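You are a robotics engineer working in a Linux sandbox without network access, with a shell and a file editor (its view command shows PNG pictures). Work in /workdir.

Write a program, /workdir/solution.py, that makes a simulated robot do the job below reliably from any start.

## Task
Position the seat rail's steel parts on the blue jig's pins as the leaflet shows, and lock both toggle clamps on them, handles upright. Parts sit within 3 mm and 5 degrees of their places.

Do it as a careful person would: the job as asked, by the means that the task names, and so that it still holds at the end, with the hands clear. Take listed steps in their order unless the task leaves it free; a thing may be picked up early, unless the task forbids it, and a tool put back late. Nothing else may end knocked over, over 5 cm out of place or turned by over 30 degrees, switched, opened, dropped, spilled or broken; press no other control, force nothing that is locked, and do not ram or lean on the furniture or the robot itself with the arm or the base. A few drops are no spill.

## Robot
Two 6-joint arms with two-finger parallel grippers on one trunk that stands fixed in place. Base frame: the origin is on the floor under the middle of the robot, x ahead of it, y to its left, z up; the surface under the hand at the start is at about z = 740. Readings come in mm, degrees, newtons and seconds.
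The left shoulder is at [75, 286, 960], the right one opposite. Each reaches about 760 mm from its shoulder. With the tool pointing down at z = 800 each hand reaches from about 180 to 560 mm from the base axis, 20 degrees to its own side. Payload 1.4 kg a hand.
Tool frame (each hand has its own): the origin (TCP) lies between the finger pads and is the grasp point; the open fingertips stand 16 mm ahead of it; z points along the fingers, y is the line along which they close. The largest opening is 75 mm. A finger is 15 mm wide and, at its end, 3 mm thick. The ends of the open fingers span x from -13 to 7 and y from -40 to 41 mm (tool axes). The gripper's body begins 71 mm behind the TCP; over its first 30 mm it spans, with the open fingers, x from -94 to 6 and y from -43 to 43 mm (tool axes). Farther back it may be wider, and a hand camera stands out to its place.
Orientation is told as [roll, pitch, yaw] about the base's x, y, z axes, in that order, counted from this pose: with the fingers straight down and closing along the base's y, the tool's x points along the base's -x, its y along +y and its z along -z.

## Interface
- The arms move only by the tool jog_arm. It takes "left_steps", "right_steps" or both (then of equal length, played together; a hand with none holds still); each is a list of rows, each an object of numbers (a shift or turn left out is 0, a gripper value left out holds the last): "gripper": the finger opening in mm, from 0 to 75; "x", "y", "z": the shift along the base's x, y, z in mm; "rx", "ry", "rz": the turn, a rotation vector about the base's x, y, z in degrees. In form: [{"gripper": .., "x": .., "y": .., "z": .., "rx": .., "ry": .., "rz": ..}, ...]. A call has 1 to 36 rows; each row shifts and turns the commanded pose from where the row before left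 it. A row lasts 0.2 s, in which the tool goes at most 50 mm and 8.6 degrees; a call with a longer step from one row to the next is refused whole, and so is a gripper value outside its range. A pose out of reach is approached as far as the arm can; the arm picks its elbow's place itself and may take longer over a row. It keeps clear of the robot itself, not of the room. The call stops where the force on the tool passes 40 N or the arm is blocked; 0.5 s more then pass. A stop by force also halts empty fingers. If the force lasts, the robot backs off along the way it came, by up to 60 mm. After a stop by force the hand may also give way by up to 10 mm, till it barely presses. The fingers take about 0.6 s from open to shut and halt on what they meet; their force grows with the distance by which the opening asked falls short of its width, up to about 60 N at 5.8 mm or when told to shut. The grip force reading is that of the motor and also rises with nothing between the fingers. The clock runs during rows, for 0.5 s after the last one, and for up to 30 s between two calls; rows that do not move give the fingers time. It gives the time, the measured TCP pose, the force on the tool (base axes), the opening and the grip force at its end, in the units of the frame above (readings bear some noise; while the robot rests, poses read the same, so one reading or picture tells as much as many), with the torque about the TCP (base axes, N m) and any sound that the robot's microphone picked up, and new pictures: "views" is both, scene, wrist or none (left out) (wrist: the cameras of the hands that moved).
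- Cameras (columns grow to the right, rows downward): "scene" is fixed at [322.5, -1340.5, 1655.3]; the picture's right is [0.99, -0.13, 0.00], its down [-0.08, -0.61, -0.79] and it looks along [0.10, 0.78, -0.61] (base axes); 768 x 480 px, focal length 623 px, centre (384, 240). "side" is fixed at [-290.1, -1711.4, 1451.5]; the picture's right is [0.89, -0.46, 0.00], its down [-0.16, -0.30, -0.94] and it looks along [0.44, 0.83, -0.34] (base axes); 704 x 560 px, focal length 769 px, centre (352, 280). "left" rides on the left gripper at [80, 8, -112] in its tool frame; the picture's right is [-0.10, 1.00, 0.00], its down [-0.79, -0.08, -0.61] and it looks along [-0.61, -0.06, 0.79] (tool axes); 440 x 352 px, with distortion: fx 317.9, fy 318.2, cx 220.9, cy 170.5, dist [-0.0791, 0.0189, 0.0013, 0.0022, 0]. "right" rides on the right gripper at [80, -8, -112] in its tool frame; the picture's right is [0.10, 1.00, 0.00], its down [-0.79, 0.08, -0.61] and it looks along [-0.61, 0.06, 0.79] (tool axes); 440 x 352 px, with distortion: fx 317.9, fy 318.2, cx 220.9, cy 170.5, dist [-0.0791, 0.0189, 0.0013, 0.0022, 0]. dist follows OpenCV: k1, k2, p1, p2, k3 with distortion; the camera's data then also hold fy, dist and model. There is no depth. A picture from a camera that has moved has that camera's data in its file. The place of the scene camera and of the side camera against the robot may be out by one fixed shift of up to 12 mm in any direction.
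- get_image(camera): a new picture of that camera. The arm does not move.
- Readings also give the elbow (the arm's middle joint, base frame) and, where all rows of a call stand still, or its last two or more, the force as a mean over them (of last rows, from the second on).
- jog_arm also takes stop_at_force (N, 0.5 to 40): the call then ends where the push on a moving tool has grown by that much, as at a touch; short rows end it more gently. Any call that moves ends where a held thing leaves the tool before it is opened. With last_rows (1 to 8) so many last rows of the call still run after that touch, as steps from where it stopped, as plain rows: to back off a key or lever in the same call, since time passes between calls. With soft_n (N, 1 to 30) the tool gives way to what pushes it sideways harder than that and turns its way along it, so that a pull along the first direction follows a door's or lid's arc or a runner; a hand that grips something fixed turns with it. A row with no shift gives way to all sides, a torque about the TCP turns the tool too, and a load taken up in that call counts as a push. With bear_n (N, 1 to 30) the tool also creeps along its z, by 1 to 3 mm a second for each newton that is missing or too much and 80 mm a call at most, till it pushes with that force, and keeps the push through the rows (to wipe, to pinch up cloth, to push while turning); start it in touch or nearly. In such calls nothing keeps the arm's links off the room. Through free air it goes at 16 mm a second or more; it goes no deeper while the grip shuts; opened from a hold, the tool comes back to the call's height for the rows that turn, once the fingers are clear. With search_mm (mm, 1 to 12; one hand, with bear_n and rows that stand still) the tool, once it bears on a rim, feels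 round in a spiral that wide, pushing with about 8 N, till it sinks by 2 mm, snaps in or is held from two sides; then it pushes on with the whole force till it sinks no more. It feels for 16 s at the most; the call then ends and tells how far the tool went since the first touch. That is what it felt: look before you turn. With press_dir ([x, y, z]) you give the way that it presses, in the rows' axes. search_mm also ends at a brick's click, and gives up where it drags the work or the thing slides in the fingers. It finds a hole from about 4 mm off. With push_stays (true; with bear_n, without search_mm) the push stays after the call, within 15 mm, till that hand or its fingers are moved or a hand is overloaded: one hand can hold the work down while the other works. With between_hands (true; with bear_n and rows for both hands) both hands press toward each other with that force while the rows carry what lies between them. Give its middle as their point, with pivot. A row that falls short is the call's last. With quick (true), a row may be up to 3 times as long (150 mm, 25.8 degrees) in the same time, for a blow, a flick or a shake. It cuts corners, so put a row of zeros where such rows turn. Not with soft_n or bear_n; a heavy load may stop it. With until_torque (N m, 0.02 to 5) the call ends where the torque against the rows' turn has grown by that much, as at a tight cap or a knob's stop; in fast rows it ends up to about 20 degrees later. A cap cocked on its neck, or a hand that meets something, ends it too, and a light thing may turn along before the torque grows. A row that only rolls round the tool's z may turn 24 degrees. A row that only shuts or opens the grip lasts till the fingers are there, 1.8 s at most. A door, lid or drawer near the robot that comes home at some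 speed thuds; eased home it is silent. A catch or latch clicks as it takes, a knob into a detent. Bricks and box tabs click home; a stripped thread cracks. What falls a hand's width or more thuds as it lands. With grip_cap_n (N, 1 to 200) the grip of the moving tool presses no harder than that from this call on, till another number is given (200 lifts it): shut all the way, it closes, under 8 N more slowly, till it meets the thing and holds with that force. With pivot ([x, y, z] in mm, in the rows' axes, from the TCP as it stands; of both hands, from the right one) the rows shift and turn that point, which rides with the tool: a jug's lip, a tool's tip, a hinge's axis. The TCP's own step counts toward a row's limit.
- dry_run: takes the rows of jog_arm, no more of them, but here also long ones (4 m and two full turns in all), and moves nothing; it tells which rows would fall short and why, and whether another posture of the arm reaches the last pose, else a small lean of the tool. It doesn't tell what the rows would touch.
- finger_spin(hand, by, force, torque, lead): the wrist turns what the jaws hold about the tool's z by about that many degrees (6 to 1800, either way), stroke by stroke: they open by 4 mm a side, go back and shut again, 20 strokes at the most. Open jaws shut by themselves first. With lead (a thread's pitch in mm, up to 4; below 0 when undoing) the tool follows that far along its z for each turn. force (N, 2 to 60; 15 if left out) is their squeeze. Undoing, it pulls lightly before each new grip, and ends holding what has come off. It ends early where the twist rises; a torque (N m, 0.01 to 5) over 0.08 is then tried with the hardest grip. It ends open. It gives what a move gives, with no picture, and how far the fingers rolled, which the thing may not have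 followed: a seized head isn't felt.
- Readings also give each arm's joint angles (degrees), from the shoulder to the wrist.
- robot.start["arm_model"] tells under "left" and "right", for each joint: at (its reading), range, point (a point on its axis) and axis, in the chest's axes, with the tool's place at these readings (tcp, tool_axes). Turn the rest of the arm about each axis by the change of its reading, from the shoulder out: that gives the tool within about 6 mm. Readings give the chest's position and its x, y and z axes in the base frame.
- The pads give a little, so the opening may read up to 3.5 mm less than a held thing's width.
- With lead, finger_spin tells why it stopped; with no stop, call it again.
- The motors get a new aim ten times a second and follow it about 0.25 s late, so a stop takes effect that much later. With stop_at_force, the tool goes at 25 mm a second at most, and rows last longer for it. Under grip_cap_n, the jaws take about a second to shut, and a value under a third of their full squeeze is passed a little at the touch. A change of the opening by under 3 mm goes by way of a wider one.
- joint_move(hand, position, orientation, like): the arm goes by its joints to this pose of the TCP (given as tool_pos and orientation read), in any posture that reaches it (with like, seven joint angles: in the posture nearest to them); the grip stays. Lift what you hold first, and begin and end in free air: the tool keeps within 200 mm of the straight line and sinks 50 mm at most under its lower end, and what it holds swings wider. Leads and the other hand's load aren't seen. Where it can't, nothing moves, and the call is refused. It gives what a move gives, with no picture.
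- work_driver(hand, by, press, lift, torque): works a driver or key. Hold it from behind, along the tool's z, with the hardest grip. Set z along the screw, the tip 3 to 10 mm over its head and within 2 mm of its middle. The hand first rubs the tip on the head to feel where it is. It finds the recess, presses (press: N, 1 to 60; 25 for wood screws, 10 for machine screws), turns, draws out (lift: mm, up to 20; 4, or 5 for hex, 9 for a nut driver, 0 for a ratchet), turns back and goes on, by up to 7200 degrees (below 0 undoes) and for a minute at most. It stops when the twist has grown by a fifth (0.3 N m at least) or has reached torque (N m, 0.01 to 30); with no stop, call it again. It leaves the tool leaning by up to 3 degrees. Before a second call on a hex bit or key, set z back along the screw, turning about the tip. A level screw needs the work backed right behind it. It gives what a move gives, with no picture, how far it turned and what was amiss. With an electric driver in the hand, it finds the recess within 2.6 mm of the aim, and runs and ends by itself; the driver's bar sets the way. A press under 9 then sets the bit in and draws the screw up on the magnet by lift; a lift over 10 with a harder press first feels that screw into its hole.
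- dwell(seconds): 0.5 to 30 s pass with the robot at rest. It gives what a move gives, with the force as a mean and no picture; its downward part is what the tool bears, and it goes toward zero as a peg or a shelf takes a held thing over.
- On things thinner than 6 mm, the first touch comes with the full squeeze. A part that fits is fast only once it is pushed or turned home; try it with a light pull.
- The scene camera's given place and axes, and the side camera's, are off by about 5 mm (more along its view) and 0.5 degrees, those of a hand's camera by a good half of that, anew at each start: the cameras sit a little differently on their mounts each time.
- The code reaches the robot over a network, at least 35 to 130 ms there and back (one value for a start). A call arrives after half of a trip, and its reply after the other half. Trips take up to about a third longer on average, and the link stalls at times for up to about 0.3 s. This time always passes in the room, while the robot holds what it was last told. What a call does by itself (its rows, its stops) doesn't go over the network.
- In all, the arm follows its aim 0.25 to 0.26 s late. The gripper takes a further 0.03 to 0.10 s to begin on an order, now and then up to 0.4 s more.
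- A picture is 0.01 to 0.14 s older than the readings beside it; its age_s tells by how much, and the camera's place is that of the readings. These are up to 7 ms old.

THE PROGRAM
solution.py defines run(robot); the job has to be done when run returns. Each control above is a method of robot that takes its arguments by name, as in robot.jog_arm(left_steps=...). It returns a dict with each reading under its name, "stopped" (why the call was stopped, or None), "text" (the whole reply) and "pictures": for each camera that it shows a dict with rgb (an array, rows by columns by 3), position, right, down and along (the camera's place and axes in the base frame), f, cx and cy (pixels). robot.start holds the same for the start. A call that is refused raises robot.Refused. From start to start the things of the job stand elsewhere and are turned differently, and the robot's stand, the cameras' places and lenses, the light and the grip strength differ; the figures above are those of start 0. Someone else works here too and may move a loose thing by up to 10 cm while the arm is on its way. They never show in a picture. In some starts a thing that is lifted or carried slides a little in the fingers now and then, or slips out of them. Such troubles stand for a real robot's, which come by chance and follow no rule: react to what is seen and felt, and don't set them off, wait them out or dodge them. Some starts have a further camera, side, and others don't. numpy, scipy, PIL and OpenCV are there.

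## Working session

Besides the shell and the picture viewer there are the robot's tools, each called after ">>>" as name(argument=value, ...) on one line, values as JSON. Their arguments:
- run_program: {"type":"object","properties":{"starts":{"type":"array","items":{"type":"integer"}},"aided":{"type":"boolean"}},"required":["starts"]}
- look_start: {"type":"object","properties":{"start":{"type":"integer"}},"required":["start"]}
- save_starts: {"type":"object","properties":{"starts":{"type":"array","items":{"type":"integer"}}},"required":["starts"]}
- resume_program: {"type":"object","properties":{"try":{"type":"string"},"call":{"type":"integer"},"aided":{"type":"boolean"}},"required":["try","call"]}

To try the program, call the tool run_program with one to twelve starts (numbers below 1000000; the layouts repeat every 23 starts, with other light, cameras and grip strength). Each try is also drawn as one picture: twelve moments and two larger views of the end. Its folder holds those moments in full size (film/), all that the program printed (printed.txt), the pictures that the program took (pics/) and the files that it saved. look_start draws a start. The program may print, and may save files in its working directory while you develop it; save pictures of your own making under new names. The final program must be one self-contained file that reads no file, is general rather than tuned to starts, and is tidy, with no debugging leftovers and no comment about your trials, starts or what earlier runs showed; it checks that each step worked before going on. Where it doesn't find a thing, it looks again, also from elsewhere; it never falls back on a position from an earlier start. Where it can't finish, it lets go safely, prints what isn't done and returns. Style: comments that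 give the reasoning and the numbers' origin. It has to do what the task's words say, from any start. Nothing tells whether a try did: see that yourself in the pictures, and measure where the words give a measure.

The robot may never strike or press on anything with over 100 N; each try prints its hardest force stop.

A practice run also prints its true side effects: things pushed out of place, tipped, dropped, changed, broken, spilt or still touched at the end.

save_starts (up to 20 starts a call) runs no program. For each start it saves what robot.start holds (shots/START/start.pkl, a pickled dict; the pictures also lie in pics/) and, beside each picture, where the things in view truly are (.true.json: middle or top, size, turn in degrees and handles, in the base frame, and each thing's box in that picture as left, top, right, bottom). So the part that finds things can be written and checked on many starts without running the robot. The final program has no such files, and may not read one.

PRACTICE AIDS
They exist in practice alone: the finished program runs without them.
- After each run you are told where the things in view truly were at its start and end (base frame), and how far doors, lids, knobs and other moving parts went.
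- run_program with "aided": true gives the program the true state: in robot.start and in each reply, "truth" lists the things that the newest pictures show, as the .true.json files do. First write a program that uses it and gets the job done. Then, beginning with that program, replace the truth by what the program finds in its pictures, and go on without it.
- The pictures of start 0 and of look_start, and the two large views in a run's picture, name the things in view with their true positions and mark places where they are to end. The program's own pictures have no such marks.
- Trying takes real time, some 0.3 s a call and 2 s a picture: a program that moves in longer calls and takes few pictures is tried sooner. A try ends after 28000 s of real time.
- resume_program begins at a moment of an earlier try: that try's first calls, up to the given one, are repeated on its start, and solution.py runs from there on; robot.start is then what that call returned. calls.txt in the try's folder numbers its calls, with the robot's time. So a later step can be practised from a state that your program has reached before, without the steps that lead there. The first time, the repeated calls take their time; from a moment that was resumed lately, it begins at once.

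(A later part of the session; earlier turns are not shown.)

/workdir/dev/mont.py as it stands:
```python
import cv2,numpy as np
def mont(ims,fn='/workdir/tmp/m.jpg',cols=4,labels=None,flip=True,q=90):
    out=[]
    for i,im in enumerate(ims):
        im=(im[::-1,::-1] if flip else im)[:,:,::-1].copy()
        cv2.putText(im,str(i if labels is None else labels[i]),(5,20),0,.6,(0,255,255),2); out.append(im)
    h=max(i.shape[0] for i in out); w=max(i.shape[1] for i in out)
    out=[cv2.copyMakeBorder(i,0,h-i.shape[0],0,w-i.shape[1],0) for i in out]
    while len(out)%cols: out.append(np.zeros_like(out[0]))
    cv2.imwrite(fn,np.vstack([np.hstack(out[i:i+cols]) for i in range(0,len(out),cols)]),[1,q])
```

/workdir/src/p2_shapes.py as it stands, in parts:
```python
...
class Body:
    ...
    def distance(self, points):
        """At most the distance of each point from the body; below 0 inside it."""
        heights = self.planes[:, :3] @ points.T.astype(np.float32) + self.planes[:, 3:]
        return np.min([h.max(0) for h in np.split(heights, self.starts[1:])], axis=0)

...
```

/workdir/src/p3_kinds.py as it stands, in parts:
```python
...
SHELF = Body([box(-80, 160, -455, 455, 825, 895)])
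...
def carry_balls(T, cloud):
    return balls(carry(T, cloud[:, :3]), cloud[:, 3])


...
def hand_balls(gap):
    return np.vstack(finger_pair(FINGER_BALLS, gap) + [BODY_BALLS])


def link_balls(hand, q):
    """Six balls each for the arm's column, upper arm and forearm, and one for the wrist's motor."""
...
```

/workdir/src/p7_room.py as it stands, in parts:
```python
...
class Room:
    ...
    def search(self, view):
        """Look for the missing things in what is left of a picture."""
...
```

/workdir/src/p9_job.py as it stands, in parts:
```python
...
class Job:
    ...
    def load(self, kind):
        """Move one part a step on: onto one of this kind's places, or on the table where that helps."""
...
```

```bash
cd /workdir; cat > tmp/a5.py <<'E'
exec(open('/workdir/dev/env.py').read())
import re,collections
L=pickle.load(open('runs/026_start2/log.pkl','rb'))
def cls(t):
    if 'every row' in t: return 'ok'
    m=re.search(r'fall short: row ([\d, ]+)\(row (\d+): (.*?);',t)
    if not m: return t[:40]
    return ('body' if 'body' in m[3] else m[3][:25])+(' last' if m[2]=='6' else ' early')
for lo in range(-6,30,4):
    print(lo,dict(collections.Counter(cls(t) for T,q,g,g2,t in L if lo<min(g,g2)<lo+4)))
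n=len(hand_balls(60))
for T,q,g,g2,t in sorted(L,key=lambda e:-min(e[2:4])):
    if cls(t)=='body last' and min(g,g2)>6:
        c=np.vstack([carry_balls(T,hand_balls(60)),link_balls('right',q)[12:]]); k=(SHELF.distance(c[:,:3])-c[:,3]).argmin()
        print(round(g),round(g2),T[:3,3].round(),q.round(),'link %d'%(k-n) if k>=n else hand_balls(60)[k].round(),re.search(r'short by [\d.]+',t)[0])
E
python3 tmp/a5.py | head -50
```

```text
-6 {'the arm would meet the ot early': 24, 'ok': 18, 'body last': 15}
-2 {'body last': 8, 'the arm would meet the ot early': 20, 'ok': 21}
2 {'ok': 24, 'body last': 1, 'the arm would meet the ot early': 13}
6 {'ok': 38, 'body last': 1, 'the arm would meet the ot early': 16}
10 {'ok': 37, 'the arm would meet the ot early': 22}
14 {'ok': 23, 'the arm would meet the ot early': 14}
18 {'ok': 36, 'the arm would meet the ot early': 20}
22 {'the arm would meet the ot early': 18, 'ok': 35}
26 {'ok': 24, 'the arm would meet the ot early': 22}
7 99 [ 270. -233.  752.] [ 40.  18. 154.   5. 134.  88.] [ -44.    0. -185.   37.] short by 9.0
```

```bash
cd /workdir && ls src dev tmp | head -150 && wc -l src/* && cat dev/build.sh
```

```text
dev:
base0.py
base1.py
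build.sh
ed.py
env.py
fitdev.py
hooks.py
kin.py
lg
models.py
mont.py
ov.py
replay.py
vis.py
wraps.py

src:
p1_geometry.py
p2_shapes.py
p3_kinds.py
p4_vision.py
p5_belief.py
p6_arm.py
p7_room.py
p8_plan.py
p9_job.py

tmp:
a.py
a1.py
a2.py
a3.py
a4.py
a5.py
b.py
c.py
c2.py
cal.pkl
cal0.pkl
cal12.pkl
cal13.pkl
cal22.pkl
cal5.pkl
cal9.pkl
d.py
e.py
e1.py
e2.py
e3.py
e4.py
e5.py
e6.py
e7.py
e8.py
exp1.py
exp2.py
exp3.py
exp4.py
f.py
g.py
grip.pkl
h.py
j.py
k.py
layouts.pkl
leaf.pkl
leaf.py
lens.pkl
log.pkl
m.jpg
m0.jpg
m1.jpg
m12.jpg
m2.jpg
m_channel.jpg
m_seat.jpg
o1
o1.txt
o2
o2.txt
ov.png
p.py
plan.py
r.py
r2.py
run_collect.py
s1.py
sc0.jpg
sc1.jpg
sc2.jpg
sc3.jpg
src_bak1
src_bak2
src_bak3
v1.py
v1_1.pkl
v1_2.pkl
v2.py
why.py
x1.py
x2.py
z.py
   154 src/p1_geometry.py
   125 src/p2_shapes.py
   183 src/p3_kinds.py
   239 src/p4_vision.py
   143 src/p5_belief.py
   108 src/p6_arm.py
   222 src/p7_room.py
   400 src/p8_plan.py
   368 src/p9_job.py
  1942 total
#!/bin/bash
# build.sh            dev build     build.sh TRY CALL   dev build that resumes     build.sh final
cd /workdir
cat src/p*.py > solution.py
if [ "$1" != final ]; then
  if [ -n "$1" ]; then echo "RESUME = ('$1', $2)" >> solution.py; else echo "RESUME = None" >> solution.py; fi
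  cat dev/hooks.py $3 >> solution.py
fi
python3 -m py_compile solution.py && rm -rf __pycache__
```

```bash
cd /workdir && cat src/p1* src/p2* src/p3*
```

```text
"""Load the seat rail's steel parts on the blue jig's pins and lock both toggle clamps.

The arms are soft and truly lie up to 6 degrees from where they are read, while a
hole has to meet its pin within 3 mm. So everything is done by sight:

* Wire models of the fingers, the jig and the parts are fitted to the edges in the
  pictures, and one Kalman filter turns these fits into the places of the things and
  the errors of the arms and cameras.
* For each part a grip is chosen that is within reach and clear both where the part
  lies and on its pins. Where there is none, the part is first set down elsewhere.
* Every step is checked in a new picture before the next one begins.

Units are mm and degrees; a pose is a 4 x 4 matrix.
"""
import functools
import itertools
import math

import cv2
import numpy as np
from scipy.sparse.csgraph import dijkstra
from scipy.spatial import ConvexHull
from scipy.spatial.distance import cdist

TABLE_Z = 740.0  # from the robot's data sheet; the filter takes up the last millimetres
HANDS = ("right", "left")
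SIDE = {"right": 1.0, "left": -1.0}  # the left arm is the mirror image of the right one
RANDOM = np.random.default_rng(0)
UP = np.array([0.0, 0.0, 1.0])


# ---------------------------------------------------------------------------- poses

def rx(angle):
    c, s = math.cos(math.radians(angle)), math.sin(math.radians(angle))
    return np.array([[1, 0, 0], [0, c, -s], [0, s, c]])


def ry(angle):
    c, s = math.cos(math.radians(angle)), math.sin(math.radians(angle))
    return np.array([[c, 0, s], [0, 1, 0], [-s, 0, c]])


def rz(angle):
    c, s = math.cos(math.radians(angle)), math.sin(math.radians(angle))
    return np.array([[c, -s, 0], [s, c, 0], [0, 0, 1]])


def pose(R=None, p=(0, 0, 0)):
    T = np.eye(4)
    T[:3, 3] = p
    if R is not None:
        T[:3, :3] = R
    return T


def shift(x=0.0, y=0.0, z=0.0):
    return pose(None, (x, y, z))


def lying(x, y, yaw):
    """The pose of a thing that lies on the table."""
    return pose(rz(yaw), (x, y, TABLE_Z))


def inv(T):
    return pose(T[:3, :3].T, -T[:3, :3].T @ T[:3, 3])


def carry(T, points):
    return points @ T[:3, :3].T + T[:3, 3]


def twist(v):
    """The pose for a shift and a rotation vector."""
    return pose(cv2.Rodrigues(np.radians(np.array(v[3:6], float)))[0], v[:3])


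def untwist(T):
    """The shift and the rotation vector of a pose that is turned by well under 180 degrees."""
    axis = np.array([T[2, 1] - T[1, 2], T[0, 2] - T[2, 0], T[1, 0] - T[0, 1]]) / 2
    sine = np.linalg.norm(axis)
    angle = math.degrees(math.atan2(sine, (np.trace(T[:3, :3]) - 1) / 2))
    return np.concatenate([T[:3, 3], axis * (angle / sine if sine > 1e-12 else 0.0)])


def unit(v):
    return v / (np.linalg.norm(v, axis=-1, keepdims=True) + 1e-12)


def apart(A, B):
    return np.linalg.norm(A[:3, 3] - B[:3, 3])


# ------------------------------------------------------------------------ kinematics
# The link sizes and joint ranges are those of the robot's arm model, written in closed
# form: joint 1 swings the arm's plane, joints 2 to 4 bend in it, 5 and 6 tilt and roll.

DOWN = np.diag([-1.0, 1.0, -1.0])  # the tool's axes at orientation [0, 0, 0]
UPPER_ARM, FOREARM, FOREARM_BEND, WRIST = 264.0, 252.24, 13.76, 74.0
WRIST_TO_TCP = np.array([44.0, 0.0, 166.3])
# The ranges, less 3 degrees for the friction that a command has to overcome. The elbow
# is straight at 13.8 degrees, where a small step of the tool would need a large one of it.
JOINT_MIN = np.array([-120.0, -60.0, 27.0, -85.0, 15.0, -114.0])
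JOINT_MAX = np.array([120.0, 115.0, 165.0, 85.0, 165.0, 114.0])


def arm_points(hand, q):
    """Shoulder, elbow, end of the forearm and wrist centre."""
    angles = np.radians([90.0, q[1], q[1] + q[2] - FOREARM_BEND, q[1] + q[2] + q[3]])
    lengths = np.array([20.0, UPPER_ARM, FOREARM, WRIST])
    out, up = np.cumsum(lengths * np.sin(angles)), np.cumsum(lengths * np.cos(angles))
    swing = math.radians(SIDE[hand] * q[0])
    return np.array([60 + out * math.cos(swing), out * math.sin(swing) - 300 * SIDE[hand], 960 + up]).T


def forward(hand, q):
    s = SIDE[hand]
    R = rz(s * q[0]) @ ry(q[1] + q[2] + q[3] - 180) @ rx(s * (90 - q[4])) @ DOWN @ rz(s * q[5])
    return pose(R, arm_points(hand, q)[3] + R @ WRIST_TO_TCP)


def inverse(hand, T):
    """The joint angles (elbow up) for a pose or an array of poses; the arm is stretched out where it is too far."""
    s = SIDE[hand]
    x, y, z = (T[..., :3, 3] - T[..., :3, :3] @ WRIST_TO_TCP - (60, -300 * s, 960)).T
    span, (Rx, Ry, Rz) = np.hypot(x, y), (T[..., :3, :3] @ DOWN).T
    sideways = [(x * axis[1] - y * axis[0]) / span for axis in (Rx, Ry, Rz)]  # out of the arm's plane
    tilt, roll = np.arctan2(-sideways[2], np.hypot(*sideways[:2])), np.arctan2(*sideways[:2])
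    bend = np.arctan2((x * Rz[0] + y * Rz[1]) / span, Rz[2]) + np.pi
    out, up = span - 20 - WRIST * np.sin(bend), z - WRIST * np.cos(bend)
    fold = np.arccos(np.clip((out ** 2 + up ** 2 - UPPER_ARM ** 2 - FOREARM ** 2) / (2 * UPPER_ARM * FOREARM), -1, 1))
    shoulder = np.arctan2(out, up) - np.arctan2(FOREARM * np.sin(fold), UPPER_ARM + FOREARM * np.cos(fold))
    q = np.degrees([s * np.arctan2(y, x), shoulder, fold, bend - shoulder - fold, -s * tilt, -s * roll]).T
    return q + (0, 0, FOREARM_BEND, -FOREARM_BEND, 90, 0)


def levers(q):
    """Measures of how far out the arm's weight hangs from joints 2 to 5."""
    upper, fore, wrist, tilt = np.sin(np.radians([q[1], q[1] + q[2] - FOREARM_BEND, q[1] + q[2] + q[3], q[4] - 90]))
    return np.array([upper + 0.6 * fore + 0.2 * wrist, fore + 0.4 * wrist, wrist, tilt])


def leeway(q):
    """How far the joints are from the nearest end of their ranges; below 0 out of reach."""
    return np.minimum(q - JOINT_MIN, JOINT_MAX - q).min(-1)


def read_joints(reply, hand):
    """Joint angles from the tool's pose, which is read more finely than they are."""
    roll, pitch, yaw = reply[hand + "_orientation"]
    return inverse(hand, pose(rz(yaw) @ ry(pitch) @ rx(roll) @ DOWN, reply[hand + "_tool_pos"]))


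# ---------------------------------------------------------------------------- shapes

SHEET = 1.6  # thickness of the steel


def box(x0, x1, y0, y1, z0, z1):
    return np.array(list(itertools.product((x0, x1), (y0, y1), (z0, z1))), float)


def lathe(y, profile, sides=12):
    """An upright round body on the y axis, from (radius, height) pairs."""
    a = np.arange(sides) * 2 * np.pi / sides
    return np.vstack([np.c_[r * np.cos(a), y + r * np.sin(a), np.full(sides, z)] for r, z in profile])


def slab(half_x, outline):
    """A body that is a (y, z) outline drawn out along x."""
    return np.array([[x, y, z] for x in (-half_x, half_x) for y, z in outline], float)


def ear(y0, y1, half_x, z0, z1, cut):
    """An upright plate across the rail, with its top corners cut off."""
    outline = ((half_x, z0), (half_x, z1 - cut), (half_x - cut, z1))
    return np.array([[s * x, y, z] for y in (y0, y1) for s in (-1, 1) for x, z in outline], float)


def hat(y0, y1, web, foot, brim=None):
    """A sheet folded along y: a level web, two sloping walls and, with a brim, two flanges.

    web and foot are (outer half width, height of the underside) at the two ends of a wall.
    """
    (x0, z0), (x1, z1) = web, foot
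    ends = ((x0, z0 + SHEET), (x1, z1)) if z1 > z0 else ((x0, z0), (x1, z1 + (SHEET if brim else 0)))
    wall = np.array([[x - d, y, z] for x, z in ends for d in (0, SHEET) for y in (y0, y1)])
    flange = [box(x1 - SHEET, brim, y0, y1, z1, z1 + SHEET)] if brim else []
    return [box(-x0, x0, y0, y1, z0, z0 + SHEET)] + both_sides([wall] + flange)


def rim(centre, radius, normal=(0, 0, 1)):
    """The outline of a hole, in a face that looks along z or y."""
    a = np.arange(17) * np.pi / 8
    second = np.cross(normal, (1, 0, 0))
    return centre + radius * (np.outer(np.cos(a), (1, 0, 0)) + np.outer(np.sin(a), second)), np.array(normal, float)


def both_ends(solids):
    return solids + [V * (1, -1, 1) for V in solids]


def both_sides(solids):
    return solids + [V * (-1, 1, 1) for V in solids]


class Body:
    """A union of convex solids, each given by its corners."""

    def __init__(self, solids):
        self.solids = solids
        self.hulls = [ConvexHull(V) for V in solids]
        faces = [h.equations[np.unique(h.equations.round(4), axis=0, return_index=True)[1]] for h in self.hulls]
        self.planes = np.vstack(faces).astype(np.float32)
        self.starts = np.cumsum([0] + [len(f) for f in faces[:-1]])
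        corners = np.vstack(solids)
        self.low, self.high = corners.min(0), corners.max(0)
        self.middle, self.radius = (self.low + self.high) / 2, np.linalg.norm(self.high - self.low) / 2

    def distance(self, points):
        """At most the distance of each point from the body; below 0 inside it."""
        heights = self.planes[:, :3] @ points.T.astype(np.float32) + self.planes[:, 3:]
        return np.min([h.max(0) for h in np.split(heights, self.starts[1:])], axis=0)

    def hides(self, eye, points):
        """Whether the body lies between the eye and each point."""
        rays = points - eye
        length = np.linalg.norm(rays, axis=1, keepdims=True)
        rate = (rays / length).astype(np.float32) @ self.planes[:, :3].T
        rate[np.abs(rate) < 1e-7] = 1e-7
        t = -(self.planes[:, :3] @ eye + self.planes[:, 3] + 0.05).astype(np.float32) / rate
        enter = np.maximum.reduceat(np.where(rate < 0, t, 0), self.starts, axis=1)
        leave = np.minimum.reduceat(np.where(rate > 0, t, 1e6), self.starts, axis=1)
        return ((enter < leave) & (enter < length - 0.6)).any(1)

    def skin(self, step):
        """Points on the surface, about one step apart."""
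        points = list(self.solids)
        for V, hull in zip(self.solids, self.hulls):
            for corners in V[hull.simplices]:
                n = int(np.linalg.norm(corners - np.roll(corners, 1, 0), axis=1).max() / step * 2) + 1
                weights = [(i, j, n - i - j) for i in range(n + 1) for j in range(n + 1 - i)]
                points.append(np.array(weights) @ corners / n)
        points = np.vstack(points)
        return points[np.unique(np.rint(points / step), axis=0, return_index=True)[1]]


class Wire:
    """Sample points along the edges that a body shows in a picture."""

    ROUND, SHARP, DRAWN = range(3)  # seen only as an outline; a fold; a hole or a mark

    def __init__(self, body, curves, step):
        edges = [(a, b, n, n, self.DRAWN) for V, n in curves for a, b in zip(V, V[1:])]
        for V, hull in zip(body.solids, body.hulls):
            normals = hull.equations[:, :3]
            for face, (corners, neighbours) in enumerate(zip(V[hull.simplices], hull.neighbors)):
                for k, other in enumerate(neighbours):
                    flatness = normals[face] @ normals[other]
                    if other > face and flatness < 0.999:
                        edges.append((corners[k - 1], corners[k - 2], normals[face], normals[other],
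                                      self.ROUND if flatness > 0.8 else self.SHARP))
        a, b, n1, n2, sort = map(np.array, zip(*edges))
        length = np.linalg.norm(b - a, axis=1)
        count = np.ceil(length / step).astype(int)
        k = np.repeat(np.arange(len(a)), count)
        along = np.concatenate([(np.arange(c) + 0.5) / c for c in count])
        points, ways = a[k] + along[:, None] * (b - a)[k], unit(b - a)[k]
        # Where two solids join flush, half or all of a small circle round the edge is metal.
        metal = sum(body.distance(points + 0.2 * (math.cos(t) * n1[k] + math.sin(t) * np.cross(ways, n1[k]))) < 0
                    for t in (np.arange(8) + 0.5) * np.pi / 4)
        real = (sort[k] != self.SHARP) | ((metal != 4) & (metal < 7))
        self.points, self.ways, self.n1, self.n2, self.sort, self.span = (
            v[real] for v in (points, ways, n1[k], n2[k], sort[k], (length / count)[k]))
        # A hole's outline is seen halfway through the sheet; whether it shows is tested on the face.
        self.probes = self.points + self.n1 * (self.sort == self.DRAWN)[:, None] * SHEET / 2


class Kind:
    """What is known of one sort of thing, in its own frame: y along the rail, z up from the table.

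    colour: which colour map marks it. symmetry: the turn that leaves it looking the same.
    holes: the lower mouths of the holes that have to meet the pins.
    pinches: where the fingertips can hold it, as (spot, turn of the closing axis from y, width, skew).
    The jaws may come askew by up to skew degrees and lean by half that; closing, they square the part to themselves.
    """

    def __init__(self, name, solids, curves=(), colour="steel", symmetry=360, holes=(), pinches=(), step=2.0, marks=None, fringe=None):
        self.name, self.colour, self.pinches = name, colour, pinches
        self.turns = [pose(rz(angle)) for angle in range(0, 360, symmetry)]
        self.holes = np.array(holes, float)
        self.body = Body(solids)
        self.wire = Wire(self.body, curves, step)
        self.skin = self.body.skin(3 * step)
        volumes = [hull.volume for hull in self.body.hulls]
        self.weight = 7.7e-5 * sum(volumes)  # newtons, of steel
        self.centre = np.average([V.mean(0) for V in solids], axis=0, weights=volumes)
        # How far off (mm and degrees) it may be when it has only been noticed on the table, or nudged.
        # A long thing looks much the same when shifted along itself.
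        size = (self.body.high - self.body.low)[:2]
        self.spread = np.r_[np.minimum(4 + size ** 2 / 2000, 30), 0.3, 0.1, 0.1, 1 + 270 / self.body.radius]
        # For the search: spots that show its colour, and spots of bare table round it.
        self.marks = RANDOM.permutation(self.skin if marks is None else marks)[:60]
        (x0, y0, _), (x1, y1, _) = self.body.low - 2 - 2 * step, self.body.high + 2 + 2 * step
        corners = np.array([(x0, y0, 0), (x1, y0, 0), (x1, y1, 0), (x0, y1, 0)])
        self.fringe = np.vstack(np.linspace(corners, np.roll(corners, 1, 0), 10, endpoint=False)) if fringe is None else fringe


def through(x, y, z, radius):
    """A hole in an upright sheet whose middle is at y."""
    return [rim((x, y, z), radius, (0, s, 0)) for s in (-1, 1)]


# All sizes below were measured by fitting these wire models to close pictures.
BLOCK_TOP, LONG_TIP, SHORT_TIP = 34.0, 90.0, 58.0
CHANNEL_DEPTH, PANEL_DEPTH, SKIRT = 24.2, 13.8, 11.2  # from underside to underside

JIG = Kind(
    "jig",
    [box(-61, 61, -204, 204, 0, 12.1)]
    + both_ends([box(-22.7, 22.7, y - 9, y + 9, 12.1, BLOCK_TOP) for y in (22, 67, 108)]
                + [box(-23.4, 23.4, 143.5, 193, 12.1, 73.5)])
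    + [lathe(y, [(8.05, 12.1), (8.05, 29.2)]) for y in (-90, -45, 0, 45, 90)]
    + [lathe(y, [(r, 29.2), (r, 78), (1.5, LONG_TIP)]) for y, r in ((-90, 5), (0, 4), (90, 5))]
    + [lathe(y, [(5, 29.2), (5, 47.5), (1.5, SHORT_TIP)]) for y in (-45, 45)],
    [(np.array([[x, y, 12.3] for x, y in ((-58.4, -65.4), (-58.4, 65.4), (-44, 65.4), (-44, -65.4), (-58.4, -65.4))]),
      np.array([0, 0, 1.0]))]  # the label
    + [rim((x, y, 13.2), 6.8) for x in (-47.7, 47.7) for y in (-191.2, 191.2)],  # the bolts
    colour="blue", step=4.0, marks=[(x, y, 12) for x in (-54, -36, 36, 54) for y in range(-196, 197, 28)])

CHANNEL = Kind(
    "channel", hat(-120, 120, (26.45, 0), (28.9, CHANNEL_DEPTH), 42.1),
    [rim((0, y, SHEET / 2), r) for y, r in ((-90, 4.9), (-45, 6.75), (0, 6.75), (45, 6.75), (90, 4.9))],
    symmetry=180, holes=[(0, -90, 0), (0, 90, 0)], step=3.0,
    # Too wide for the jaws: they spread against the inner walls instead (a width below 0).
    pinches=[((0, y, 9), 90, -43, 8) for y in (0, 22)])

PANEL = Kind(
    "panel", hat(-120, 120, (21.8, PANEL_DEPTH), (24.55, 0), 42),
    [rim((0, y, PANEL_DEPTH + SHEET / 2), r) for y, r in ((-90, 4.4), (-45, 11.3), (0, 4.9), (45, 11.3), (90, 4.4))],
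    symmetry=180, holes=[(0, y, PANEL_DEPTH) for y in (-90, 90)], step=3.0,
    pinches=[((0, y, 4.5), 90, 47, 8) for y in (0, 15)])

BULKHEAD = Kind(
    "bulkhead",
    [box(-24.3, 24.3, -15.9, 18.8, 0, SHEET), ear(18.8, 20.4, 24.3, 0, 22.4, 5.9)],
    [rim((0, 0, SHEET / 2), 5.4)] + through(0, 19.6, 12.8, 4.9),
    colour="dark", holes=[(0, 0, 0)], pinches=[((x, 19.6, 8), 0, SHEET, 45) for x in (-4, 0, 4)])

NUT = Kind(
    "nut", [lathe(0, [(10.9, 0), (10.9, 9.6)], sides=6)], [rim((0, 0, 9.6), 4.85)],
    symmetry=60, holes=[(0, 0, 0)], pinches=[((0, 0, 2.5), 0, 19, 25)], step=1.5)

SEAT = Kind(
    "seat bracket", hat(-20, 29.5, (23.6, SKIRT), (26.1, 0)) + [ear(-21.6, -20, 16.7, 10.6, 39.2, 5.9)],
    [rim((0, 0, SKIRT + SHEET / 2), 4.6)] + through(0, -20.8, 29, 5.2),
    holes=[(0, 0, SKIRT)], pinches=[((0, -20.8, 19), 0, SHEET, 45), ((0, 2, 3), 90, 51, 15)])

BELT = Kind(
    "belt bracket", hat(-14.9, 14.9, (23.5, SKIRT), (25.8, 0)) + both_ends([ear(14.9, 16.5, 12.5, 10.6, 34.8, 5.8)]),
    [rim((0, 0, SKIRT + SHEET / 2), 3.7)] + through(0, -15.7, 24.8, 4.4) + through(0, 15.7, 24.8, 4.4),
    colour="yellow", symmetry=180, holes=[(0, 0, SKIRT)],
    pinches=[((0, 0, 15), 0, 33, 20), ((0, 0, 3), 90, 50, 15), ((0, 15.7, 22), 0, SHEET, 45)])


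def on_board(spots):
    """Points of the leaflet from (across, up its face); it leans back by 29.6 degrees from its foot line."""
    return np.array([(0.494 * up, across, 0.869 * up) for across, up in spots])


LEAFLET = Kind(
    "leaflet", [np.vstack([on_board(itertools.product((-213, 213), (0, 305))) + (d, 0, 0) for d in (0, 1.5)])],
    [(on_board([(-10, 19.5), (-193.4, 19.5), (-193.4, 74.3), (-10, 74.3), (-10, 19.5)]), np.array([-0.869, 0, 0.494]))],  # its dark plan view
    colour="white", step=7.0, marks=on_board(itertools.product(range(-200, 201, 50), (8, 100, 190, 295))),
    fringe=np.vstack([on_board(itertools.product((-230, 230), range(0, 200, 25))), [(-18, y, 0) for y in range(-210, 211, 30)]]))

# The leaflet's order, and each part's places as (pin, height, turn, the pin's tip): bulkheads
# with their walls outward, seat brackets with their lugs toward the middle.
PANEL_Z = BLOCK_TOP + CHANNEL_DEPTH + SHEET
BRACKET_Z = PANEL_Z + PANEL_DEPTH + SHEET - SKIRT
STEPS = [
    (CHANNEL, [(0, BLOCK_TOP, 0, LONG_TIP)]),
    (BULKHEAD, [(45, BLOCK_TOP + SHEET, 0, SHORT_TIP), (-45, BLOCK_TOP + SHEET, 180, SHORT_TIP)]),
    (NUT, [(45, BLOCK_TOP + 2 * SHEET, 0, SHORT_TIP), (-45, BLOCK_TOP + 2 * SHEET, 0, SHORT_TIP)]),
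    (PANEL, [(0, PANEL_Z, 0, LONG_TIP)]),
    (SEAT, [(90, BRACKET_Z, 0, LONG_TIP), (-90, BRACKET_Z, 180, LONG_TIP)]),
    (BELT, [(0, BRACKET_Z, 0, LONG_TIP)]),
]

# A toggle clamp's moving parts when locked, about its axle: grip, lever, arm, spindle and pad.
CLAMP = Kind(
    "clamp", [lathe(0, [(7.5, 53), (8.6, 96), (5, 98.5)]), box(-6.3, 6.3, -7, 7, 9, 53), box(-6.5, 6.5, -64.5, -14, -4.5, 4.5),
              lathe(-55, [(2.4, -22), (2.4, 15)]), lathe(-55, [(8.5, -30), (8.5, -22)])], step=2.5)
CLAMP_FOOT = Body([slab(12, [(-17, -35), (26, -35), (-9, 9), (15, 9)])])
CLAMP_AXLES = [pose(rz(turn)) @ shift(0, 165, 108) for turn in (0, 180)]
CLAMP_OPEN = 88.0  # from upright, outward
HANDLE, HANDLE_AT = 17.0, 80.0  # the grip's thickness, and its middle from the axle
PINCH = np.array([-3.0, 0.0, 6.0])  # the spot between the pads that holds it

# The robot's own shelf under its shoulders.
SHELF = Body([box(-80, 160, -455, 455, 825, 895)])

# The gripper in the tool frame. A finger is a wedge: (z, back, front, thickness) from the tip up.
FINGER_LEVELS = [(16.2, -7.7, 6.7, 2.4), (-10, -32, 6, 7.5), (-48, -72, 5, 25), (-60, -88, 4.6, 26.5)]
FINGER = [np.array([[x, y, z] for z, back, front, thick in pair for x in (back, front) for y in (0, thick)])
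          for pair in zip(FINGER_LEVELS, FINGER_LEVELS[1:])]
FINGERTIP, HALF_TIP = np.array([-0.5, 0.0, 16.2]), 7.2
PALM = Body([box(-94, 6, -43, 43, -84, -60), box(-94, -70, -18, 18, -114, -84)])


def balls(points, radius):
    return np.c_[points, np.broadcast_to(radius, len(points))]


def carry_balls(T, cloud):
    return balls(carry(T, cloud[:, :3]), cloud[:, 3])


# For the clearance tests the hand is a cloud of balls (x, y, z, radius). The farther from the
# fingertips, the less exact is the model, and the more room the balls add to it.
FINGER_BALLS = np.vstack([balls(Body([V]).skin(step), room) for V, step, room in zip(FINGER, (5, 9, 20), (0, 1.5, 4))])
BODY_BALLS = np.vstack([balls(PALM.skin(15), 5), balls(np.linspace((-44, 0, -110), (-44, 0, -185), 4), 37),  # palm and motors
                        balls(np.linspace((0, 0, -122), (65, 0, -122), 6), 14), balls([(87, -8, -122), (87, 8, -122)], 23)])  # the camera on its stalk
ROUGH_BALLS = np.array([(-35, 0, -50, 90), (-44, 0, -160, 55), (20, 0, -122, 30), (80, 0, -122, 40)])  # a hand that is kept well away from


def camera_mount(hand):
    """The hand camera in the tool frame, from the robot's data sheet."""
    s = SIDE[hand]
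    U, _, Vt = np.linalg.svd(np.c_[[0.1 * s, 1, 0], [-0.79, 0.08 * s, -0.61], [-0.61, 0.06 * s, 0.79]])
    return pose(U @ Vt, (80, -8 * s, -112))


MOUNT = {hand: camera_mount(hand) for hand in HANDS}


def finger_pair(points, gap):
    """Points or balls of one finger, for both at this opening."""
    across = np.arange(points.shape[1]) == 1
    out = points + across * gap / 2
    return [out, np.where(across, -out, out)]


def clearance(body, T, cloud):
    """How near a cloud of balls comes to a body at T."""
    return (body.distance(carry(inv(T), cloud[:, :3])) - cloud[:, 3]).min(initial=math.inf)


@functools.lru_cache(maxsize=64)
def hand_balls(gap):
    return np.vstack(finger_pair(FINGER_BALLS, gap) + [BODY_BALLS])


def link_balls(hand, q):
    """Six balls each for the arm's column, upper arm and forearm, and one for the wrist's motor."""
    shoulder, elbow, end, wrist = arm_points(hand, q)
    links = (((60, -300 * SIDE[hand], 895), shoulder, 48), (shoulder, elbow, 40), (elbow, end, 42))
    motor = wrist + rz(SIDE[hand] * q[0]) @ ry(q[1] + q[2] + q[3]) @ (-60, 0, 0)
    return np.vstack([balls(np.linspace(a, b, 6), r) for a, b, r in links] + [np.append(motor, 45)])
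```

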